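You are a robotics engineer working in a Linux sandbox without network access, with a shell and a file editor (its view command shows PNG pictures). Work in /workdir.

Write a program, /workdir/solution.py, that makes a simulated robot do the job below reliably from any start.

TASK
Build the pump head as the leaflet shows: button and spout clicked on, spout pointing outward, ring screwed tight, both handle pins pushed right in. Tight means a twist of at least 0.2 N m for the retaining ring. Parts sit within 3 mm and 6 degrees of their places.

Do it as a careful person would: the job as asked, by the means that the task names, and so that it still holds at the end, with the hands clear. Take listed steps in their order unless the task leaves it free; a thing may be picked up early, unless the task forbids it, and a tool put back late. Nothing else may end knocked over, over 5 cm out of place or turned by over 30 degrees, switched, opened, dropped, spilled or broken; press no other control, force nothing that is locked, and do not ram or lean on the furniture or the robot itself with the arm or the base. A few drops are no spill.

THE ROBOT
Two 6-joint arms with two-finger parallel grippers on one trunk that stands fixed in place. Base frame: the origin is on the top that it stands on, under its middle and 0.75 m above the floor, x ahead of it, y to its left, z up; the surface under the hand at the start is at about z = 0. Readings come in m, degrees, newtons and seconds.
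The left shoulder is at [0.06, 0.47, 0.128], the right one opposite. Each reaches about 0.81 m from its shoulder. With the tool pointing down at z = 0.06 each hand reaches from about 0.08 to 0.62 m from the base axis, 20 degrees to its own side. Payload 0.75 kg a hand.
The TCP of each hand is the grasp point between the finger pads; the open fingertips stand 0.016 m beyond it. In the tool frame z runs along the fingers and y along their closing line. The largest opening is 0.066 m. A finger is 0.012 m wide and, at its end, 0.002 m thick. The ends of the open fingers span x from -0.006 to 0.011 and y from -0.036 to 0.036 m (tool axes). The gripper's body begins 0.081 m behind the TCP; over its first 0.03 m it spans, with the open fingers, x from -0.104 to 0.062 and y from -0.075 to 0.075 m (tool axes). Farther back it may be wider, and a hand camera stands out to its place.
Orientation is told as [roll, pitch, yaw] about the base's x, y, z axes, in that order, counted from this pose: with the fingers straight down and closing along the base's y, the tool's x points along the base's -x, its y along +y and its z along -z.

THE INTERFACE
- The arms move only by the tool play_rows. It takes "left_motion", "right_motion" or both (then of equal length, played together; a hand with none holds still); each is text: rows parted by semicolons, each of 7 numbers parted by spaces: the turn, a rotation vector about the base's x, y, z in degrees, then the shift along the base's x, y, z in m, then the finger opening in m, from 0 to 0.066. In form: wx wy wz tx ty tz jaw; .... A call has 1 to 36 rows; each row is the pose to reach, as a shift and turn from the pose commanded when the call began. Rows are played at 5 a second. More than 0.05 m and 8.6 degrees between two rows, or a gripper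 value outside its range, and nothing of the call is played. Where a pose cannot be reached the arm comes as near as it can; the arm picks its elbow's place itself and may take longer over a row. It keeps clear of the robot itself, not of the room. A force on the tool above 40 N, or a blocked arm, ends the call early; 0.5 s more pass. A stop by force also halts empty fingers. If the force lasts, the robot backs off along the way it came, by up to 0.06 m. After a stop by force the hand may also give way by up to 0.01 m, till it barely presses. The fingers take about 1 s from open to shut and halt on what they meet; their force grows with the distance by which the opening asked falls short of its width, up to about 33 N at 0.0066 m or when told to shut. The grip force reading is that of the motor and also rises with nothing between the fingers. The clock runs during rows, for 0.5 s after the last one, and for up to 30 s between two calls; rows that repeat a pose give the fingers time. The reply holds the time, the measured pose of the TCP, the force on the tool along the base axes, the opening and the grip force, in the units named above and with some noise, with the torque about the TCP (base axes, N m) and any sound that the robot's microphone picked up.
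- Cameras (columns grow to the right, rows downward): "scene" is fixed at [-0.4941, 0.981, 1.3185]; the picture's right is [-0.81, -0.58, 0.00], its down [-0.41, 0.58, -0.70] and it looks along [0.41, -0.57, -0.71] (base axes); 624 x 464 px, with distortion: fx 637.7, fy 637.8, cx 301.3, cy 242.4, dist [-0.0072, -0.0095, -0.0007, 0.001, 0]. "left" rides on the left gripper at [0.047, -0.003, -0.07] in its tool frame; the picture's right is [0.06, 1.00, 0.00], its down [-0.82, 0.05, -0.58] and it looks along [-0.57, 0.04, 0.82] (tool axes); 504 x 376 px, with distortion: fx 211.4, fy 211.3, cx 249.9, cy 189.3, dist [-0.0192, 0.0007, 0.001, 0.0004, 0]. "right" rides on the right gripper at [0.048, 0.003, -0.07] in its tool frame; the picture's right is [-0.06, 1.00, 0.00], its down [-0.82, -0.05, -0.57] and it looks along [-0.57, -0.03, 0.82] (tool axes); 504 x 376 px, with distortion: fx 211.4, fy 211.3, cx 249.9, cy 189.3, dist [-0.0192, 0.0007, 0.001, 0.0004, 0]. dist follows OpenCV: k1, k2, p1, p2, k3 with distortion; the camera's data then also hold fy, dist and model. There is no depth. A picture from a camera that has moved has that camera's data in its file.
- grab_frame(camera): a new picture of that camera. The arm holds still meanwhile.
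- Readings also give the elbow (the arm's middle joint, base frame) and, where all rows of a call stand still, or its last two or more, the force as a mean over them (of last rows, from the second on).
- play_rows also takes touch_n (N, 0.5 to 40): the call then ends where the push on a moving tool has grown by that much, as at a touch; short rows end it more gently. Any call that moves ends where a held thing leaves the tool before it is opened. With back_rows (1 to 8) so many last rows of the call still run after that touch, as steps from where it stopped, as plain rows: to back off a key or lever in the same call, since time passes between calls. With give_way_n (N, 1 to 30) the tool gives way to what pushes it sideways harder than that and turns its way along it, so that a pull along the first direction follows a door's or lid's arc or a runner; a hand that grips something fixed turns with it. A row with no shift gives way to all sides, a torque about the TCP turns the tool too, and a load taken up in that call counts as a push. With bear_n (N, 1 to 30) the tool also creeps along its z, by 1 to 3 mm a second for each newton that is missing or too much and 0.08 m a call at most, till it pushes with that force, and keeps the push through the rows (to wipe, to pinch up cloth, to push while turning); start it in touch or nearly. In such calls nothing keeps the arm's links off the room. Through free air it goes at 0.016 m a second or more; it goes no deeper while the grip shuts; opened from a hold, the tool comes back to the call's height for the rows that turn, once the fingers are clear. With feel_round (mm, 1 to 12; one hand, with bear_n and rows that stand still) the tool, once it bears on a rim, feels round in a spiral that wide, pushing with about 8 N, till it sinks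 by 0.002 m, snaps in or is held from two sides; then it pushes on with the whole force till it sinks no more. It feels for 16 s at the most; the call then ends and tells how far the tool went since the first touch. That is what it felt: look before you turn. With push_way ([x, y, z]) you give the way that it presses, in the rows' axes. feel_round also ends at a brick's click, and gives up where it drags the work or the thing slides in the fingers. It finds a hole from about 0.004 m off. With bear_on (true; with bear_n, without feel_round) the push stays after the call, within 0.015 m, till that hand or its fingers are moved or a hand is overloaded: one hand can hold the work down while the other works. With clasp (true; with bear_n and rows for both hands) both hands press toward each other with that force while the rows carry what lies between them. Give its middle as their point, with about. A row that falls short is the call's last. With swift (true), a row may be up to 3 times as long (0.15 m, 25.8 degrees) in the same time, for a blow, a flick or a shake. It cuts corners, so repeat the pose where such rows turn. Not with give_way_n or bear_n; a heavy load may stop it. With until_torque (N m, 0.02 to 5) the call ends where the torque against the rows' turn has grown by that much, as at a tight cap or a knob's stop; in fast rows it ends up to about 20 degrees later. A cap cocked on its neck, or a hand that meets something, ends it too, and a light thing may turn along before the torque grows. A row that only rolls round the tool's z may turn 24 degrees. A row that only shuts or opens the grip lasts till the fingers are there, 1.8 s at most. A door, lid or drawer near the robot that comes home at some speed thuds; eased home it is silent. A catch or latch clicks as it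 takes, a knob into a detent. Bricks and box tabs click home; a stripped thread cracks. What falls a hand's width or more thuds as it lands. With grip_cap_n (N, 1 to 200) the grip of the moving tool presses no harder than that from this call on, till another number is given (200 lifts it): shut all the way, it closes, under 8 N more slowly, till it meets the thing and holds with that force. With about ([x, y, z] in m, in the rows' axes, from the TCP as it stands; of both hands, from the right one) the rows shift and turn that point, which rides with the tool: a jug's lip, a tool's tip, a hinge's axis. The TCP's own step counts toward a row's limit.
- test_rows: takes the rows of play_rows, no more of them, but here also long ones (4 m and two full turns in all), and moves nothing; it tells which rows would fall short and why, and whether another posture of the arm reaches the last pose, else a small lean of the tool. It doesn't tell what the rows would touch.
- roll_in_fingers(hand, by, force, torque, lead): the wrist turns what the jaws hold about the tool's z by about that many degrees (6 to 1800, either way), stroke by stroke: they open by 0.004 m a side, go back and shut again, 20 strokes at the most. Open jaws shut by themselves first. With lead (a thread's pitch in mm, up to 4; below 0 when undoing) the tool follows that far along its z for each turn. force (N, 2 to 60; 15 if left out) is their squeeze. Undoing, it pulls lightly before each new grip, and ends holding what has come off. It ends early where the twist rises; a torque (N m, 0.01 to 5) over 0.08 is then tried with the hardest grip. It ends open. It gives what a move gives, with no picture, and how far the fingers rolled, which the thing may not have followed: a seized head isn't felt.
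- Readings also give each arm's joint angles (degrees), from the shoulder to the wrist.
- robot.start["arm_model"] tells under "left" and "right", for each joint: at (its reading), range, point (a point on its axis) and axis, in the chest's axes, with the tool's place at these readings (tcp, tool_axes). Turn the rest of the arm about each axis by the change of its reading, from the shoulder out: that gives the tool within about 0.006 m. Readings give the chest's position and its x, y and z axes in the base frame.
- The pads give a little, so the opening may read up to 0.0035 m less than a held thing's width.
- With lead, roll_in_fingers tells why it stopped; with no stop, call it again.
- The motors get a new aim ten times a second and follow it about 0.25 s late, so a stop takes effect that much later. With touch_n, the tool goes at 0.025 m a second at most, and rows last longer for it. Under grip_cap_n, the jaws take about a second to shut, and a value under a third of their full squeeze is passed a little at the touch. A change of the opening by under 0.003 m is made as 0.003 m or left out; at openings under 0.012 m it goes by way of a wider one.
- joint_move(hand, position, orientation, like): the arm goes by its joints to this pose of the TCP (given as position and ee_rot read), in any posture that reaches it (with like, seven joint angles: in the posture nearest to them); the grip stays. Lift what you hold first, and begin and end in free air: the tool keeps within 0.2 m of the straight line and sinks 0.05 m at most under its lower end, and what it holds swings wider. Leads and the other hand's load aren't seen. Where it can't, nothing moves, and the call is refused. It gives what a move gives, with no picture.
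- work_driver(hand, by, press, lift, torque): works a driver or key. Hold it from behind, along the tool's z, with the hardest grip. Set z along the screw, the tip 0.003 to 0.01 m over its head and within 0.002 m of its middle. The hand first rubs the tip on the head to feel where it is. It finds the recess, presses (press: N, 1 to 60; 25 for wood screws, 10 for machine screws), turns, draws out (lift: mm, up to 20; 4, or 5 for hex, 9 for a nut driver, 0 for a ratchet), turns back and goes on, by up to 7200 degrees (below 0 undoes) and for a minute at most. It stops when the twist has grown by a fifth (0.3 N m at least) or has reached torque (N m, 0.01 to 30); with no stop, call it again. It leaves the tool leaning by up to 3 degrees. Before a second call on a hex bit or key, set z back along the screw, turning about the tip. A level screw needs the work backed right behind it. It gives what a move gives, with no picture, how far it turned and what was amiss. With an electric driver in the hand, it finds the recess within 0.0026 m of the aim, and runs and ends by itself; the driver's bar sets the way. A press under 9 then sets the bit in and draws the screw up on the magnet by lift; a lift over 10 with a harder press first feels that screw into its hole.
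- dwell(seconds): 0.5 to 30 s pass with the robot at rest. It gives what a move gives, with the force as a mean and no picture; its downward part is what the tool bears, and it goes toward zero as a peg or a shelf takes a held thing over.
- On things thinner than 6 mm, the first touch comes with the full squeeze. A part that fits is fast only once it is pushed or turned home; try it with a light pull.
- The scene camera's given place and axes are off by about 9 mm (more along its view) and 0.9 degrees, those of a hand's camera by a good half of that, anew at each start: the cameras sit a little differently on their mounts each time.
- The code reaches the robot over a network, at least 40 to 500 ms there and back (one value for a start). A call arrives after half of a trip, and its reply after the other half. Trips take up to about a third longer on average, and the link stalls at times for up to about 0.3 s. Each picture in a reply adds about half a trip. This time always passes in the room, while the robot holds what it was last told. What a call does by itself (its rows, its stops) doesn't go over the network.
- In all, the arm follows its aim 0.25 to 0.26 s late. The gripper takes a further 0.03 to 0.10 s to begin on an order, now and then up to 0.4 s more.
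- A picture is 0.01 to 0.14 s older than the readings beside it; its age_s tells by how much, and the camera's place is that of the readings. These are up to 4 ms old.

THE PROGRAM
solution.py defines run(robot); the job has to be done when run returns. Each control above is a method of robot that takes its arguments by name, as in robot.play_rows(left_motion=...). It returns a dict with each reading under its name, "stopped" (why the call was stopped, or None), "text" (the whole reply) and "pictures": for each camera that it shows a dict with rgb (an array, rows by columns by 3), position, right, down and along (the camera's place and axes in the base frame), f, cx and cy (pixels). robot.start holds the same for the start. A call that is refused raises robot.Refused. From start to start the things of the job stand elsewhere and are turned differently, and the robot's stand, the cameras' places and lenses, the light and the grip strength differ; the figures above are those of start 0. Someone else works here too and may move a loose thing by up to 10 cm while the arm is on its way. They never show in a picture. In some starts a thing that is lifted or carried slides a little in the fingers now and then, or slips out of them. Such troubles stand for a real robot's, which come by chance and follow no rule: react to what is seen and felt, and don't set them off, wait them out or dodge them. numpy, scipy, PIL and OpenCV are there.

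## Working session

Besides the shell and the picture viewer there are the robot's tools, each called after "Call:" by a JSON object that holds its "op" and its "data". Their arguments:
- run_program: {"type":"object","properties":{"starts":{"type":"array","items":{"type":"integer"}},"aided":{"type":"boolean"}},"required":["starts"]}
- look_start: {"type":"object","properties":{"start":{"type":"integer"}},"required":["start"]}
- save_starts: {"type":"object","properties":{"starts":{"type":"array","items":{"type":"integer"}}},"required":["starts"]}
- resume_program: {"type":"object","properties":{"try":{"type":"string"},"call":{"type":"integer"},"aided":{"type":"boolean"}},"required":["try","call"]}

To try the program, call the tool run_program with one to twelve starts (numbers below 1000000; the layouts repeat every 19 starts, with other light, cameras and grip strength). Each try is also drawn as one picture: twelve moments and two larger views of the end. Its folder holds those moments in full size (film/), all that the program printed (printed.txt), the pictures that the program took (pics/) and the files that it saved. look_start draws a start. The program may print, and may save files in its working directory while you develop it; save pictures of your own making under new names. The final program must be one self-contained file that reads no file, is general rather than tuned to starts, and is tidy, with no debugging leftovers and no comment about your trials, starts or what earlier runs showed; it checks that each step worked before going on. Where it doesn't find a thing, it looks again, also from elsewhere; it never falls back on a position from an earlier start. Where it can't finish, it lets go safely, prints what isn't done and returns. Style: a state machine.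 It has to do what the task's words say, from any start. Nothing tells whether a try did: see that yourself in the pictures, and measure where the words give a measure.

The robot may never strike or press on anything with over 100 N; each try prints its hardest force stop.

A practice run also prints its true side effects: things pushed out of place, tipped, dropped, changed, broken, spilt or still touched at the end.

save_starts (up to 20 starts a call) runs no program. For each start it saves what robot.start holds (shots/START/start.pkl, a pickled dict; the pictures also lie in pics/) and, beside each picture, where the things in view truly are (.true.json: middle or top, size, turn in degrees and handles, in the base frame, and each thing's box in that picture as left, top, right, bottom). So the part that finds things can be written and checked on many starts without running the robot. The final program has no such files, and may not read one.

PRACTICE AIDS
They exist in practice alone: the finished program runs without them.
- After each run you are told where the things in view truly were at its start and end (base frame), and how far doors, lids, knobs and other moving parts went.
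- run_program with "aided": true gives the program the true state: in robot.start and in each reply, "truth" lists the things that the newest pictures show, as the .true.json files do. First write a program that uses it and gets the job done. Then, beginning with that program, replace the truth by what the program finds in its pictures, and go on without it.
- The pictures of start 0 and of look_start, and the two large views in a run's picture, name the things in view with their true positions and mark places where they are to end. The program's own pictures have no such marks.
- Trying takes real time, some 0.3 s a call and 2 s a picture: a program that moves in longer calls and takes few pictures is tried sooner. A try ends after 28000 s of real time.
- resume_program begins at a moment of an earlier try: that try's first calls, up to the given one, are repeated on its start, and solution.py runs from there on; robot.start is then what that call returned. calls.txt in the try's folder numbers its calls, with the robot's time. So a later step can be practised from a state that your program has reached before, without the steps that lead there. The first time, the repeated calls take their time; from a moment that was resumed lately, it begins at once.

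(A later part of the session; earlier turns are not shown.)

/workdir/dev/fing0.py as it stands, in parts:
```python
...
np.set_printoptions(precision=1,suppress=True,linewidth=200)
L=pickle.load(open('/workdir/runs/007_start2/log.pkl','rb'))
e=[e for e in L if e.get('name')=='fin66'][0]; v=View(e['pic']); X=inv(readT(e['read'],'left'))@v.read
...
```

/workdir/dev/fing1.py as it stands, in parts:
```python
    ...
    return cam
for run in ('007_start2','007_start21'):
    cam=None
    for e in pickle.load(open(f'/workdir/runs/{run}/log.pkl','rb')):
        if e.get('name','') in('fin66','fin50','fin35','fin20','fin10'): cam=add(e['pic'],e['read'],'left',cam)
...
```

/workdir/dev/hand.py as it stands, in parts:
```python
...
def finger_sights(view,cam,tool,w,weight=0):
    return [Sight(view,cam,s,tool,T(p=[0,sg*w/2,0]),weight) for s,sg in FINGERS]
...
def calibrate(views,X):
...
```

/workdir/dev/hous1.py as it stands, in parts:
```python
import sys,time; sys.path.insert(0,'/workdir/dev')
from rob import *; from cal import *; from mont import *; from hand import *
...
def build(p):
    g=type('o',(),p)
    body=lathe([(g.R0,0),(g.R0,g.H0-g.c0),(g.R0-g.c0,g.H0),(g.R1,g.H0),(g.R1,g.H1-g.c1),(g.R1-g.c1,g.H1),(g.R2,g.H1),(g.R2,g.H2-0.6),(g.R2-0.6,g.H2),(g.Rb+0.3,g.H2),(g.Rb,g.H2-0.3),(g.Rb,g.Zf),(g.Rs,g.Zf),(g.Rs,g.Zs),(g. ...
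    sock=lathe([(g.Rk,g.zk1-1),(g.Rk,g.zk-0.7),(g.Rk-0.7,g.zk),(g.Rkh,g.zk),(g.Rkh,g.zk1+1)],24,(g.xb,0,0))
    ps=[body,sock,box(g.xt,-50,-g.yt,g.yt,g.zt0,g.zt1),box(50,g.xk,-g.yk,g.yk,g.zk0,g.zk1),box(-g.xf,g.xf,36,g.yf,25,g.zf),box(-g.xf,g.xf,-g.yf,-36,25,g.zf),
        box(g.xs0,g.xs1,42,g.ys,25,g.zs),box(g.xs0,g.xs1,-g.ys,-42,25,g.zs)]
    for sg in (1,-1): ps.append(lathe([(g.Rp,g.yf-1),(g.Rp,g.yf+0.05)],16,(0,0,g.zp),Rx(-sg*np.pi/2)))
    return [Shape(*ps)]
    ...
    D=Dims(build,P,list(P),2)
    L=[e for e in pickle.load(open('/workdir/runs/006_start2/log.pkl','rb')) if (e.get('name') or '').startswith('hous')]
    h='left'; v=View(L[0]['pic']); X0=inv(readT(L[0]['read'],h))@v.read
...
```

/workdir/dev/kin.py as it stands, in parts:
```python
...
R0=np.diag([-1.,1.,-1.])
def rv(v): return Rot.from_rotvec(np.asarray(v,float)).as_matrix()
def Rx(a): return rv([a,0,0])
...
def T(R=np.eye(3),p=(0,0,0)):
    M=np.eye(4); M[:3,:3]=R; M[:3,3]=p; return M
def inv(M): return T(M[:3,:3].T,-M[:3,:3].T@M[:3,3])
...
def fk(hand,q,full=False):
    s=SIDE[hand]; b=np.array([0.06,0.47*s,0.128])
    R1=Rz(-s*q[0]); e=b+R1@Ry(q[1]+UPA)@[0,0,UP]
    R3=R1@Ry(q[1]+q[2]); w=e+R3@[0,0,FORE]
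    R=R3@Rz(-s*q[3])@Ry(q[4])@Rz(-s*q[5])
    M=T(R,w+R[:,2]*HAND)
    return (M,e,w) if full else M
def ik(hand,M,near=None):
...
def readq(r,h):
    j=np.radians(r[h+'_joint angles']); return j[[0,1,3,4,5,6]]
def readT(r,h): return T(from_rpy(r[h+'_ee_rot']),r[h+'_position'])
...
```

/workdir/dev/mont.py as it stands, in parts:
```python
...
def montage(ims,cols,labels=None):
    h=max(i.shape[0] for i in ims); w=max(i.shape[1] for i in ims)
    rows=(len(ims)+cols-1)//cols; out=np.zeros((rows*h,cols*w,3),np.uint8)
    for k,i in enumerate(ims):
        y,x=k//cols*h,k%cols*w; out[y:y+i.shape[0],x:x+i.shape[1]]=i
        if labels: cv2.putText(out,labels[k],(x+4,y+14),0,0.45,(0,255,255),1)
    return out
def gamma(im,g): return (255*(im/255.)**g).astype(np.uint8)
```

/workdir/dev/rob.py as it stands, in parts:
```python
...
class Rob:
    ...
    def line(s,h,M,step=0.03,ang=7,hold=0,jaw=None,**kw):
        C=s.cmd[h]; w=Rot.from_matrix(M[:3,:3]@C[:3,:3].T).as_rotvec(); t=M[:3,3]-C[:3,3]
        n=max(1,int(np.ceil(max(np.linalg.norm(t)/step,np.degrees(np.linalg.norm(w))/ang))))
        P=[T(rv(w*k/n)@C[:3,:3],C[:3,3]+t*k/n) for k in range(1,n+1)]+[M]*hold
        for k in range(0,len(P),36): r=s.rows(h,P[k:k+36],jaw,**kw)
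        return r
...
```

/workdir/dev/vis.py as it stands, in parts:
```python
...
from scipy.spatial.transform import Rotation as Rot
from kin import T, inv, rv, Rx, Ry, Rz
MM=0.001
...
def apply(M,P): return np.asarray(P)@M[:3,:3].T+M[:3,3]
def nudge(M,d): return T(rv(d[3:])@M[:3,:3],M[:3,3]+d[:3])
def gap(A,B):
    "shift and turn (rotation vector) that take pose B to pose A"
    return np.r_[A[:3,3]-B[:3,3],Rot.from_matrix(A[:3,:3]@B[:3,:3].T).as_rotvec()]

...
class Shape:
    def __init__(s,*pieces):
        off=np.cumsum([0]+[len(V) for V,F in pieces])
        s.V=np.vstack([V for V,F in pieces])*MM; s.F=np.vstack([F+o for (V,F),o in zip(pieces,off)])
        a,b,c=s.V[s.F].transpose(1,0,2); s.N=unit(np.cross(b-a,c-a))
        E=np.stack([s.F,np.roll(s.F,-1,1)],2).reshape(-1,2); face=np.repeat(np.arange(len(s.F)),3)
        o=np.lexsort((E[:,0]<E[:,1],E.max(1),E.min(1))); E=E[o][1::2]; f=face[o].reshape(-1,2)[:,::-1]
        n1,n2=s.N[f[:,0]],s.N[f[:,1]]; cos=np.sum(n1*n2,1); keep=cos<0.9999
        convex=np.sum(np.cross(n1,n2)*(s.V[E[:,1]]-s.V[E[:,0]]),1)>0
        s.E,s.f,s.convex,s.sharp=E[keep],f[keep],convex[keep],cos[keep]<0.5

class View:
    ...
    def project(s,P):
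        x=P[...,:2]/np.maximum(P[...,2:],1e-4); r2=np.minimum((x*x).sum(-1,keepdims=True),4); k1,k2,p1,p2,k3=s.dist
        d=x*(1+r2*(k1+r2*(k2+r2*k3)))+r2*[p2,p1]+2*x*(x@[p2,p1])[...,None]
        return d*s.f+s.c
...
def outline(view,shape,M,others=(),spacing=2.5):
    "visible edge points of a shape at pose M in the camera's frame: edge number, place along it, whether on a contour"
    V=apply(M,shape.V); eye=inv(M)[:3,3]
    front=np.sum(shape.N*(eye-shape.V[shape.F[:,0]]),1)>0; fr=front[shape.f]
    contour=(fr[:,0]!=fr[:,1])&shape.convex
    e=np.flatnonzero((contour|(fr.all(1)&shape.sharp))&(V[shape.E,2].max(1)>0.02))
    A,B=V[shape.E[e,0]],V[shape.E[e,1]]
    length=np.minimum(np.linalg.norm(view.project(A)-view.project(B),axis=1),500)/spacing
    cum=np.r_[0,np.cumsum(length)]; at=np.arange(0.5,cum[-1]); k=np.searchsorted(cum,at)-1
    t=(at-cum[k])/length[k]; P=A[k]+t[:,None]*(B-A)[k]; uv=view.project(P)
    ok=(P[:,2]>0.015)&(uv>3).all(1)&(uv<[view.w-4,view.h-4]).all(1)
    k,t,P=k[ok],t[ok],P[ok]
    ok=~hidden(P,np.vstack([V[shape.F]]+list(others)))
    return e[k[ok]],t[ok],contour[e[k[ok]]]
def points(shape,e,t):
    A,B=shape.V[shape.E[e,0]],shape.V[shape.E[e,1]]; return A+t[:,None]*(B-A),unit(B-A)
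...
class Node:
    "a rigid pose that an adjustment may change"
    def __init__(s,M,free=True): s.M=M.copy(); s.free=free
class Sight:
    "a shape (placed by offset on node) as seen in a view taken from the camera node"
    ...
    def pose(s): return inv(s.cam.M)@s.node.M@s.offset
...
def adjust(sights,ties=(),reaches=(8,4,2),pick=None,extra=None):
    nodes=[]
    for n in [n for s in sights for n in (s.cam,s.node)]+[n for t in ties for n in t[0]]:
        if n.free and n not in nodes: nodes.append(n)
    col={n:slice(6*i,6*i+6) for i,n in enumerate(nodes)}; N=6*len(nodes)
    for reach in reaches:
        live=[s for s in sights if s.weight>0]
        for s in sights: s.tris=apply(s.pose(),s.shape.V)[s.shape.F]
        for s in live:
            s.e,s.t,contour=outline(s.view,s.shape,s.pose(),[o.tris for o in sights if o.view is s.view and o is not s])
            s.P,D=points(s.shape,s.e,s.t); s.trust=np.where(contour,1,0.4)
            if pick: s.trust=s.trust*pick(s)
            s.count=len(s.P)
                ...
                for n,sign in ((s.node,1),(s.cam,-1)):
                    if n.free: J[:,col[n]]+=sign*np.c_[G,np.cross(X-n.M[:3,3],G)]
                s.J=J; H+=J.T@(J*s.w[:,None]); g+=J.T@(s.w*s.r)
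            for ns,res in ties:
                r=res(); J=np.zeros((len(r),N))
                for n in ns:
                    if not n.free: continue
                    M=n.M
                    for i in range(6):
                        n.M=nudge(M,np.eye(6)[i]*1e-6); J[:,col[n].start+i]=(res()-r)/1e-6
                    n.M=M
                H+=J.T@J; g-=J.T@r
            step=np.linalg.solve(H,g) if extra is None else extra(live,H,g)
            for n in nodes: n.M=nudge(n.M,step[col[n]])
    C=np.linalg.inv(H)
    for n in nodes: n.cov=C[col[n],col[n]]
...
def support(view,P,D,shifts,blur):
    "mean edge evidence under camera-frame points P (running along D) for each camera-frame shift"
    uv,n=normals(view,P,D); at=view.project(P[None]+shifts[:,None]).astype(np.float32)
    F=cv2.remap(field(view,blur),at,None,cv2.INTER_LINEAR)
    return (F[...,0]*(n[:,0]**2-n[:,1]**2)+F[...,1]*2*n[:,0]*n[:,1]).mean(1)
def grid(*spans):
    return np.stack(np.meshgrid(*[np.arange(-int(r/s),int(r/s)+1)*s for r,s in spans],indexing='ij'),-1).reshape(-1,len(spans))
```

View /workdir/v/a.png

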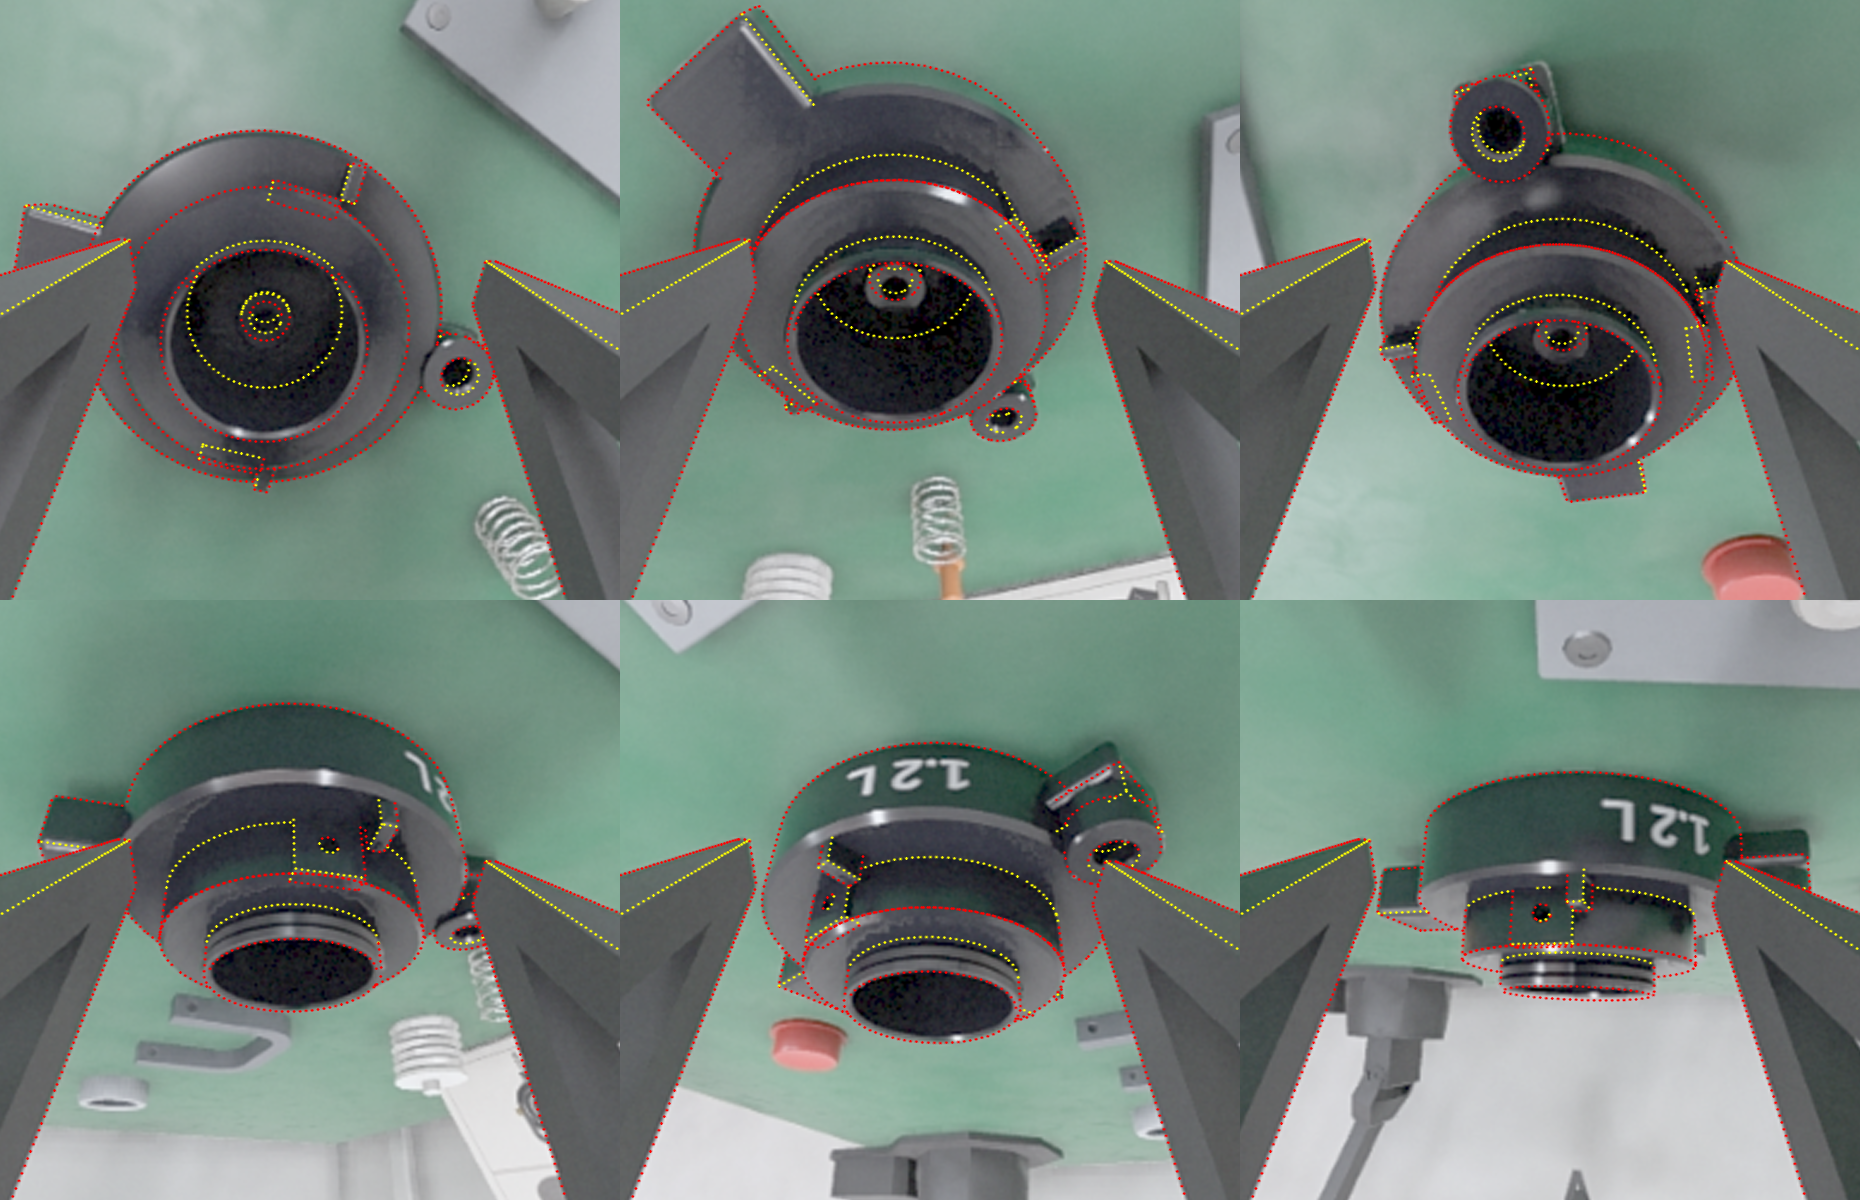

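```bash
cd /workdir; cat > dev/hous2.py <<'E'
import sys,time; sys.path.insert(0,'/workdir/dev')
from hous1 import *
p=dict(P); p.update(R0=56,H0=27,c0=2,R1=40,H1=44,c1=1.2,R2=26.5,Rb=25,Zf=16,Rs=7.7,Zs=19,Rh=4,xt=-75,yt=15,zt0=9,zt1=26,xb=64.5,Rk=11.3,zk=30.5,Rkh=6,xk=75,yk=10,zk0=11,zk1=20,yf=41,xf=9,zf=44,xs0=10.3,xs1=14.5,ys=52,zs=35,zp=34.5,Rp=2.5)
shape=build(p)[0]; shape.sharp&=shape.convex
for run,xy,yaw in (('007_start2',(0.22,-0.028),15),('007_start21',(0.272,0.025),17),('006_start2',(0.272,0.025),17)):
    L=[e for e in pickle.load(open(f'/workdir/runs/{run}/log.pkl','rb')) if e['kind']=='pic' and e['hand']=='left']
    h='left'; v=View(L[0]['pic']); X0=inv(readT(L[0]['read'],h))@v.read
    X,sc=calibrate([(View(e['pic']),e['read']['left_gripper_width']) for e in (L[-6:-1] if run<'007' or 1 else L[:3])],X0); print(run,gap(X,X0)*np.repeat([1000,57.3],3),sc)
    H=Node(T(Rz(np.radians(yaw)),[*xy,0]),False); D=np.eye(4)
    for e in L:
        if not e['name'].startswith(('sys','hous')): continue
        v=View(e['pic']); tool=v.read@inv(X0); cam=Node(D@tool@X)
        s=Sight(v,cam,shape,H); fs=finger_sights(v,cam,cam,0.066)
        for f in fs: f.offset=inv(X)@f.offset
        M=s.pose(); ee,t,c=outline(v,s.shape,M,[apply(f.pose(),f.shape.V)[f.shape.F] for f in fs],4); Pp,Dd=points(s.shape,ee[c],t[c])
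        sh=grid((16,1.5),(16,1.5),(12,3))*MM; sc=support(v,apply(M,Pp),Dd@M[:3,:3].T,sh,2); cam.M=cam.M@T(p=-sh[sc.argmax()])
        tt=tie(cam,WORLD,tool@X,[10,10,10,4,4,4]); adjust([s]+fs,[tt],(8,6,4,3,2)); D=cam.M@inv(X)@inv(tool)
        q=ik(h,tool,readq(e['read'],h)); qt=ik(h,cam.M@inv(X),q)
        print(e['name'],np.degrees(q).round(1),gap(cam.M@inv(X),tool)*np.repeat([1000,57.3],3),'dq',np.degrees(qt-q),'%.2f'%s.score,(np.sqrt(np.diag(cam.cov))*np.repeat([1000,57.3],3))[[0,2,3,5]])
E
python3 dev/hous2.py
```

```text
007_start2 [ 3.74 -0.76  1.72 -0.28 -0.1  -0.53] 0.8158052126835266
sys00 [64.1 25.2 77.7  0.2 78.1 -0.8] [ 7.22  3.37 -3.    2.48 -2.01 -0.86] dq [ 0.26  1.11 -1.15 -2.95  1.4   0.03] 0.54 [0.82 0.85 0.36 0.19]
sys03 [64.5 25.3 77.8  0.2 78.2 -0.5] [ 5.91  3.01 -3.15  2.6  -2.71 -0.64] dq [ 0.7   0.95 -0.83 -3.62  1.11  0.86] 0.52 [0.79 0.85 0.39 0.21]
sys06 [64.7 26.3 77.1  0.8 79.   0. ] [ 6.3   3.08 -3.01  2.75 -2.69 -0.72] dq [ 0.67  1.08 -1.1  -3.65  1.39  0.78] 0.52 [0.81 0.75 0.35 0.24]
sys09 [64.9 26.8 76.5  0.9 79.3  0.2] [ 6.    3.18 -3.3   2.69 -2.66 -0.6 ] dq [ 0.67  1.03 -0.96 -3.58  1.27  0.88] 0.52 [0.79 0.77 0.36 0.22]
sys12 [64.8 26.9 76.5  0.8 78.9  0.1] [ 5.77  3.5  -3.4   2.53 -2.68 -0.47] dq [ 0.66  0.85 -0.65 -3.54  0.99  1.  ] 0.51 [0.79 0.8  0.38 0.22]
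sys15 [64.6 26.8 77.4  0.3 78.4 -0.2] [ 5.93  3.2  -3.27  2.65 -2.6  -0.54] dq [ 0.65  1.   -0.91 -3.52  1.22  0.94] 0.53 [0.82 0.87 0.4  0.24]
sys18 [64.3 26.3 78.1 -0.1 77.6 -0.8] [ 6.12  3.29 -3.43  2.58 -2.58 -0.74] dq [ 0.61  0.96 -0.8  -3.51  1.08  0.72] 0.54 [0.78 0.8  0.36 0.21]
sys21 [64.  25.5 78.6 -0.5 77.2 -1.3] [ 6.02  3.54 -3.5   2.47 -2.5  -0.68] dq [ 0.56  0.85 -0.59 -3.39  0.91  0.68] 0.54 [0.82 0.87 0.37 0.22]
sys24 [63.8 24.6 79.5 -1.1 76.7 -1.8] [ 6.02  3.31 -3.11  2.41 -2.63 -0.7 ] dq [ 0.62  0.79 -0.54 -3.5   0.81  0.74] 0.54 [0.85 0.89 0.38 0.22]
sys27 [63.6 23.9 80.2 -1.2 76.1 -2. ] [ 5.81  3.48 -3.71  2.42 -2.54 -0.65] dq [ 0.6   0.8  -0.43 -3.43  0.73  0.75] 0.55 [0.91 0.95 0.4  0.23]
sys30 [63.7 23.8 79.8 -0.7 76.8 -1.9] [ 7.44  3.5  -3.42  2.36 -1.83 -0.97] dq [ 0.14  1.08 -0.99 -2.75  1.21 -0.22] 0.53 [0.96 0.94 0.39 0.2 ]
sys33 [63.9 23.8 79.5 -0.4 76.9 -1.4] [ 7.44  3.31 -3.25  2.43 -1.86 -0.87] dq [ 0.17  1.14 -1.13 -2.8   1.35 -0.09] 0.53 [0.93 0.94 0.38 0.21]
sys36 [64.1 24.5 78.6 -0.2 77.8 -0.9] [ 6.03  3.2  -3.52  2.4  -2.59 -0.56] dq [ 0.6   0.83 -0.57 -3.44  0.8   0.81] 0.54 [0.83 0.9  0.38 0.22]
sys39 [64.4 25.3 77.8  0.4 78.5 -0.6] [ 5.74  3.36 -3.45  2.52 -2.74 -0.49] dq [ 0.7   0.83 -0.58 -3.6   0.89  1.01] 0.53 [0.78 0.87 0.39 0.22]
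007_start21 [-10.56   1.51  10.35  -0.38   0.64   0.1 ] 0.8034354871398662
sys00 [64.2 24.6 77.7 -0.  78.1 -0.6] [ 7.14  1.42 -3.37  3.02 -2.07 -0.65] dq [ 0.49  1.8  -2.17 -3.22  2.21  0.46] 0.51 [0.55 0.29 0.2  0.16]
sys03 [64.5 25.4 77.8  0.2 78.1 -0.5] [ 7.15  1.19 -3.14  2.93 -2.17 -0.63] dq [ 0.51  1.76 -2.16 -3.26  2.14  0.57] 0.51 [0.52 0.28 0.19 0.15]
sys06 [64.6 26.3 77.1  0.8 78.9 -0.1] [ 7.    1.41 -3.35  3.07 -2.15 -0.62] dq [ 0.54  1.83 -2.26 -3.3   2.3   0.63] 0.52 [0.46 0.26 0.18 0.16]
sys09 [64.9 27.  76.3  1.  79.6  0.5] [ 7.    1.56 -3.49  3.01 -2.18 -0.56] dq [ 0.52  1.78 -2.16 -3.28  2.21  0.68] 0.52 [0.46 0.26 0.19 0.16]
sys12 [64.8 27.  76.6  0.6 79.   0. ] [ 6.97  1.34 -3.71  3.   -2.14 -0.6 ] dq [ 0.52  1.83 -2.2  -3.25  2.2   0.63] 0.52 [0.46 0.26 0.19 0.16]
sys15 [64.5 27.  77.4  0.5 78.3 -0.2] [ 6.73  1.5  -3.38  3.04 -2.28 -0.67] dq [ 0.6   1.73 -2.09 -3.4   2.15  0.72] 0.52 [0.41 0.24 0.17 0.15]
sys18 [64.4 26.4 78.1 -0.3 77.7 -0.7] [ 6.82  1.74 -3.43  3.01 -2.28 -0.69] dq [ 0.58  1.67 -1.95 -3.4   2.05  0.66] 0.52 [0.43 0.25 0.17 0.15]
sys21 [64.1 25.3 78.9 -0.7 77.  -1.3] [ 6.85  1.12 -3.21  3.03 -2.18 -0.7 ] dq [ 0.58  1.79 -2.17 -3.33  2.19  0.6 ] 0.53 [0.47 0.26 0.18 0.14]
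sys24 [63.8 24.4 79.5 -1.3 76.7 -1.8] [ 6.8   1.19 -3.06  3.13 -2.08 -0.66] dq [ 0.57  1.85 -2.25 -3.29  2.34  0.57] 0.51 [0.51 0.27 0.18 0.15]
sys27 [63.7 23.6 80.4 -1.4 76.  -2.1] [ 6.97  1.49 -2.97  3.08 -2.12 -0.67] dq [ 0.54  1.74 -2.09 -3.31  2.21  0.54] 0.49 [0.54 0.3  0.19 0.16]
sys30 [63.7 23.5 79.8 -1.1 76.7 -1.8] [ 7.04  0.97 -2.97  3.13 -2.06 -0.65] dq [ 0.55  1.89 -2.34 -3.27  2.38  0.53] 0.50 [0.57 0.31 0.19 0.16]
sys33 [63.9 23.5 79.5 -0.3 76.9 -1.3] [ 7.01  1.05 -3.05  3.12 -2.07 -0.67] dq [ 0.55  1.88 -2.34 -3.28  2.39  0.52] 0.52 [0.56 0.29 0.19 0.17]
sys36 [64.2 24.3 78.6 -0.1 77.7 -0.8] [ 7.39  1.36 -3.22  3.04 -2.08 -0.6 ] dq [ 0.47  1.83 -2.24 -3.24  2.27  0.51] 0.53 [0.53 0.27 0.18 0.16]
sys39 [64.5 25.3 77.7  0.1 78.4 -0.2] [ 7.09  1.43 -3.08  3.04 -2.17 -0.55] dq [ 0.53  1.78 -2.2  -3.3   2.26  0.64] 0.53 [0.52 0.27 0.19 0.15]
006_start2 [ 4.21 -0.84  1.89 -0.34 -0.21 -0.61] 0.8631010546186058
hous01 [ 64.1  42.2  52.1   1.7 105.9   4.5] [ 6.71  1.54 -3.03  2.75 -2.57 -0.26] dq [ 0.53  1.84 -2.47 -3.33  1.99  0.53] 0.47 [0.82 0.3  0.25 0.19]
hous02 [64.9 24.1 83.8  0.1 73.1  4.9] [ 6.96  1.47 -3.39  2.89 -2.21 -0.88] dq [ 0.54  1.63 -1.88 -3.35  1.96  0.63] 0.46 [0.61 0.34 0.21 0.21]
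hous03 [67.5 25.4 81.2  0.1 73.7 47.5] [ 7.46  2.41 -3.32  2.58 -2.47 -1.38] dq [ 0.44  1.27 -1.34 -3.39  1.52 -0.01] 0.45 [0.46 0.34 0.22 0.17]
hous04 [68.3 30.1 73.6  0.3 76.6 88.2] [ 6.92  2.76 -3.9   2.41 -2.65 -1.15] dq [ 0.49  1.1  -1.04 -3.43  1.21  0.12] 0.47 [0.43 0.34 0.22 0.13]
hous05 [ 67.5  34.8  65.4   0.2  80.  127.1] [ 5.28  5.55 -2.68  0.51 -3.19 -1.06] dq [ 0.44 -1.16  2.6  -3.22 -2.17  0.04] 0.40 [0.73 0.38 0.24 0.19]
hous06 [ 62.4  25.1  82.6  -0.1  73.5 -37.3] [ 6.22  1.18 -3.25  3.13 -2.29 -0.8 ] dq [ 0.74  1.7  -2.03 -3.58  2.1   0.95] 0.47 [0.67 0.37 0.21 0.21]
hous07 [ 60.6  28.4  76.2  -0.   75.8 -79.1] [ 5.51  1.63 -2.99  3.19 -2.4  -0.84] dq [ 0.83  1.56 -1.93 -3.72  2.03  0.86] 0.42 [0.59 0.47 0.24 0.18]
hous08 [  60.7   33.3   68.1    0.1   78.9 -119. ] [ 5.02  1.2  -2.56  2.92 -2.75 -1.34] dq [ 0.94  1.35 -1.76 -3.88  1.64  0.3 ] 0.45 [0.57 0.49 0.23 0.16]
hous11 [ 66.7   5.6 116.4  -5.1  33.5  10.4] [ 2.93  0.89 -3.25  2.42 -1.98 -1.64] dq [ 0.57  0.94 -0.86 -3.5   1.43  0.7 ] 0.51 [0.9  0.72 0.34 0.3 ]
hous12 [ 54.5   8.7 112.2  21.9  40.8 -49.8] [ 1.39  2.83 -5.51  2.62 -1.41 -2.55] dq [ 0.45  0.96 -0.94 -3.42  1.36  0.07] 0.51 [0.78 0.65 0.29 0.26]
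hous13 [ 47.7  19.4  96.5  27.4  59.6 -85.6] [ 1.59  3.54 -6.3   3.13 -1.22 -1.97] dq [ 0.72  1.14 -1.42 -3.78  1.54  1.08] 0.49 [0.75 0.6  0.27 0.25]
hous15 [ 69.2   0.7 138.2  61.6  -7.3 -54.6] [-4.97 -2.38 -4.38  0.4  -1.35 -2.75] dq [  0.49   0.8    0.44 -12.73  -0.45  10.19] 0.57 [1.12 0.9  0.3  0.41]
hous16 [  45.     6.3  130.8   76.4   31.  -109.7] [-5.59  1.49 -6.43  1.28 -0.15 -3.3 ] dq [-0.    0.94 -0.44 -2.96  1.52 -0.18] 0.53 [1.06 1.   0.33 0.34]
```

```bash
cd /workdir; python3 - <<'E'
s=open('dev/vis.py').read()
s=s.replace("""    def __init__(s,M,free=True): s.M=M.copy(); s.free=free
""","""    size=6; step=staticmethod(nudge)
    def __init__(s,M,free=True): s.M=M.copy(); s.free=free
class Numbers(Node):
    step=staticmethod(np.add)
    def __init__(s,values): s.M=np.array(values,float); s.free=True; s.size=len(s.M)
""")
s=s.replace("col={n:slice(6*i,6*i+6) for i,n in enumerate(nodes)}; N=6*len(nodes)","ends=np.cumsum([n.size for n in nodes]); col={n:slice(e-n.size,e) for n,e in zip(nodes,ends)}; N=ends[-1]")
s=s.replace("""for i in range(6):
                        n.M=nudge(M,np.eye(6)[i]*1e-6)""","""for i in range(n.size):
                        n.M=n.step(M,np.eye(n.size)[i]*1e-6)""")
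s=s.replace("n.M=nudge(n.M,step[col[n]])","n.M=n.step(n.M,step[col[n]])")
s=s.replace("s.E,s.f,s.convex,s.sharp=E[keep],f[keep],convex[keep],cos[keep]<0.5","keep&=convex; s.E,s.f,s.sharp=E[keep],f[keep],cos[keep]<0.5").replace("contour=(fr[:,0]!=fr[:,1])&shape.convex","contour=fr[:,0]!=fr[:,1]")
s=s.replace("def nudge(M,d): return T(rv(d[3:])@M[:3,:3],M[:3,3]+d[:3])","def nudge(M,d): return T(rv(d[3:])@M[:3,:3],M[:3,3]+d[:3])").replace("Rot.from_matrix(A[:3,:3]@B[:3,:3].T).as_rotvec()","logr(A[:3,:3]@B[:3,:3].T)").replace("from kin import T,","from kin import logr, T,")
open('dev/vis.py','w').write(s)
s=open('dev/kin.py').read()
s=s.replace("def rv(v): return Rot.from_rotvec(np.asarray(v,float)).as_matrix()","import cv2\ndef rv(v): return cv2.Rodrigues(np.array(v,float))[0]\ndef logr(R):\n    v=np.array([R[2,1]-R[1,2],R[0,2]-R[2,0],R[1,0]-R[0,1]])/2; s=np.linalg.norm(v); c=(np.trace(R)-1)/2\n    if c<-0.99: return Rot.from_matrix(R).as_rotvec()\n    return v*(np.arctan2(s,c)/s if s>1e-12 else 1)")
open('dev/kin.py','w').write(s)
E
cat > dev/tray0.py <<'E'
import sys,time; sys.path.insert(0,'/workdir/dev')
from rob import *; from hand import *; from mont import *
np.set_printoptions(precision=1,suppress=True,linewidth=200)
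L=[e for e in pickle.load(open('/workdir/runs/007_start2/log.pkl','rb')) if e.get('name')=='fin66']
L+=[e for e in pickle.load(open('/workdir/runs/006_start2/log.pkl','rb')) if e.get('name') in('spout00','pin00','pin03')]
e=L[0]; h='left'; v=View(e['pic']); X0=inv(readT(e['read'],h))@v.read; X,_=calibrate([(v,0.066)],X0)
off=np.radians([0.55,1.5,-1.8,-3.4,1.9,0.6]); out=[]
for e in L:
    v=View(e['pic']); q=ik(h,v.read@inv(X0),readq(e['read'],h)); C=fk(h,q+off)@X
    xs=np.arange(0.25,0.42,0.0004); ys=np.arange(0.10,0.39,0.0004); G=np.stack(np.meshgrid(xs,ys),-1); G=np.dstack([G,np.full(G.shape[:2],0.008)])
    im=cv2.remap(v.rgb[:,:,::-1],v.project(apply(inv(C),G)).astype(np.float32),None,cv2.INTER_CUBIC); im=gamma(im,0.8)
    for y in np.arange(0.1,0.39,0.02): cv2.putText(im,'%d'%round(y*1000),(0,int((y-0.1)/0.0004)+3),0,0.35,(0,255,255)); cv2.line(im,(25,int((y-0.1)/0.0004)),(32,int((y-0.1)/0.0004)),(0,255,255))
    for x in np.arange(0.26,0.42,0.02): cv2.putText(im,'%d'%round(x*1000),(int((x-0.25)/0.0004)-10,720),0,0.35,(0,255,255)); cv2.line(im,(int((x-0.25)/0.0004),700),(int((x-0.25)/0.0004),708),(0,255,255))
    out.append(im)
cv2.imwrite('/workdir/v/a.png',montage(out,4))
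E
python3 dev/tray0.py
```

```text
(no output)
```

View /workdir/v/a.png

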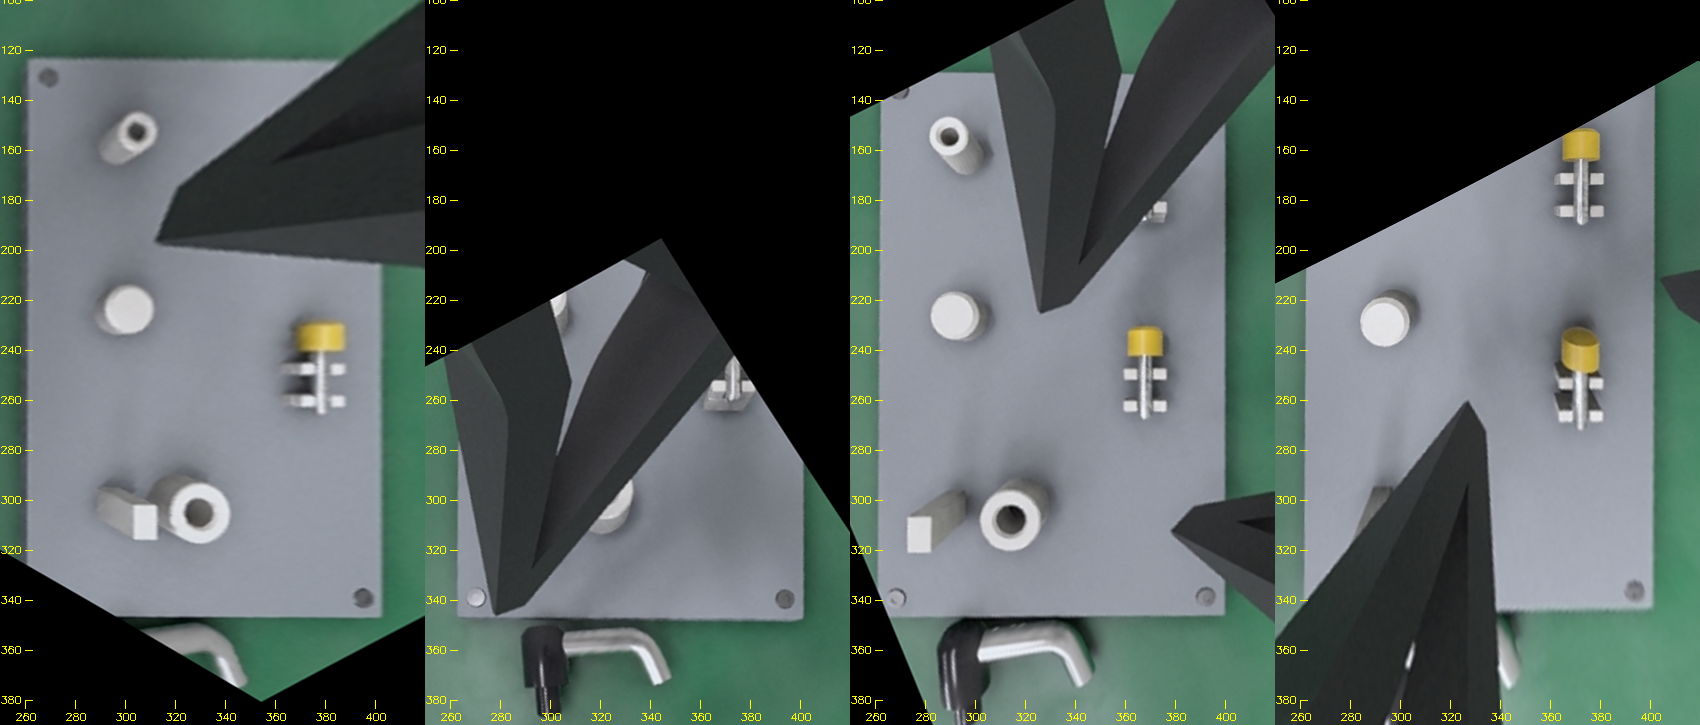

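```bash
cd /workdir; ls -la . dev runs; wc -l dev/*.py
```

```text
.:
total 44
drwxr-xr-x  8 agent agent 4096 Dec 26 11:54 .
drwxr-xr-x 22 root  root  4096 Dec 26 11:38 ..
drwxr-xr-x  3 agent agent 4096 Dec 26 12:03 dev
drwxr-xr-x  2 agent agent 4096 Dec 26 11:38 pics
drwxr-xr-x 10 agent agent 4096 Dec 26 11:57 runs
drwxr-xr-x 21 agent agent 4096 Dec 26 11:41 shots
-rw-r--r--  1 agent agent  814 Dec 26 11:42 show_all.py
-rw-r--r--  1 agent agent  661 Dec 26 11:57 solution.py
drwxr-xr-x  3 agent agent 4096 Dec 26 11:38 start0
drwxr-xr-x  2 agent agent 4096 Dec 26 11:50 v

dev:
total 68
drwxr-xr-x 3 agent agent  4096 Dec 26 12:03 .
drwxr-xr-x 8 agent agent  4096 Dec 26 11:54 ..
drwxr-xr-x 2 agent agent  4096 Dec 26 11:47 __pycache__
-rw-r--r-- 1 agent agent  1298 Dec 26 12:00 cal.py
-rw-r--r-- 1 agent agent  1086 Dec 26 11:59 fing0.py
-rw-r--r-- 1 agent agent  2885 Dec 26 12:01 fing1.py
-rw-r--r-- 1 agent agent  1148 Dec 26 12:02 hand.py
-rw-r--r-- 1 agent agent   908 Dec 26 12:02 hous.pkl
-rw-r--r-- 1 agent agent  2702 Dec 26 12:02 hous1.py
-rw-r--r-- 1 agent agent  1784 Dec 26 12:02 hous2.py
-rw-r--r-- 1 agent agent  2990 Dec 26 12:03 kin.py
-rw-r--r-- 1 agent agent   462 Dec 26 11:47 mont.py
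-rw-r--r-- 1 agent agent  3296 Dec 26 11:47 rob.py
-rw-r--r-- 1 agent agent  1370 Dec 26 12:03 tray0.py
-rw-r--r-- 1 agent agent 10530 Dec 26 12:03 vis.py

runs:
total 40
drwxr-xr-x 10 agent agent 4096 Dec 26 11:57 .
drwxr-xr-x  8 agent agent 4096 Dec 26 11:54 ..
drwxr-xr-x  3 agent agent 4096 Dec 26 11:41 002_start1
drwxr-xr-x  4 agent agent 4096 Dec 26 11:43 003_start0
drwxr-xr-x  4 agent agent 4096 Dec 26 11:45 004_start0
drwxr-xr-x  4 agent agent 4096 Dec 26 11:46 005_start0
drwxr-xr-x  4 agent agent 4096 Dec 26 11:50 006_start2
drwxr-xr-x  4 agent agent 4096 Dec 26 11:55 007_start2
drwxr-xr-x  4 agent agent 4096 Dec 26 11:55 007_start21
drwxr-xr-x  4 agent agent 4096 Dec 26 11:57 008_start2
   20 dev/cal.py
   18 dev/fing0.py
   49 dev/fing1.py
   20 dev/hand.py
   32 dev/hous1.py
   19 dev/hous2.py
   59 dev/kin.py
    9 dev/mont.py
   62 dev/rob.py
   15 dev/tray0.py
  184 dev/vis.py
  487 total
```

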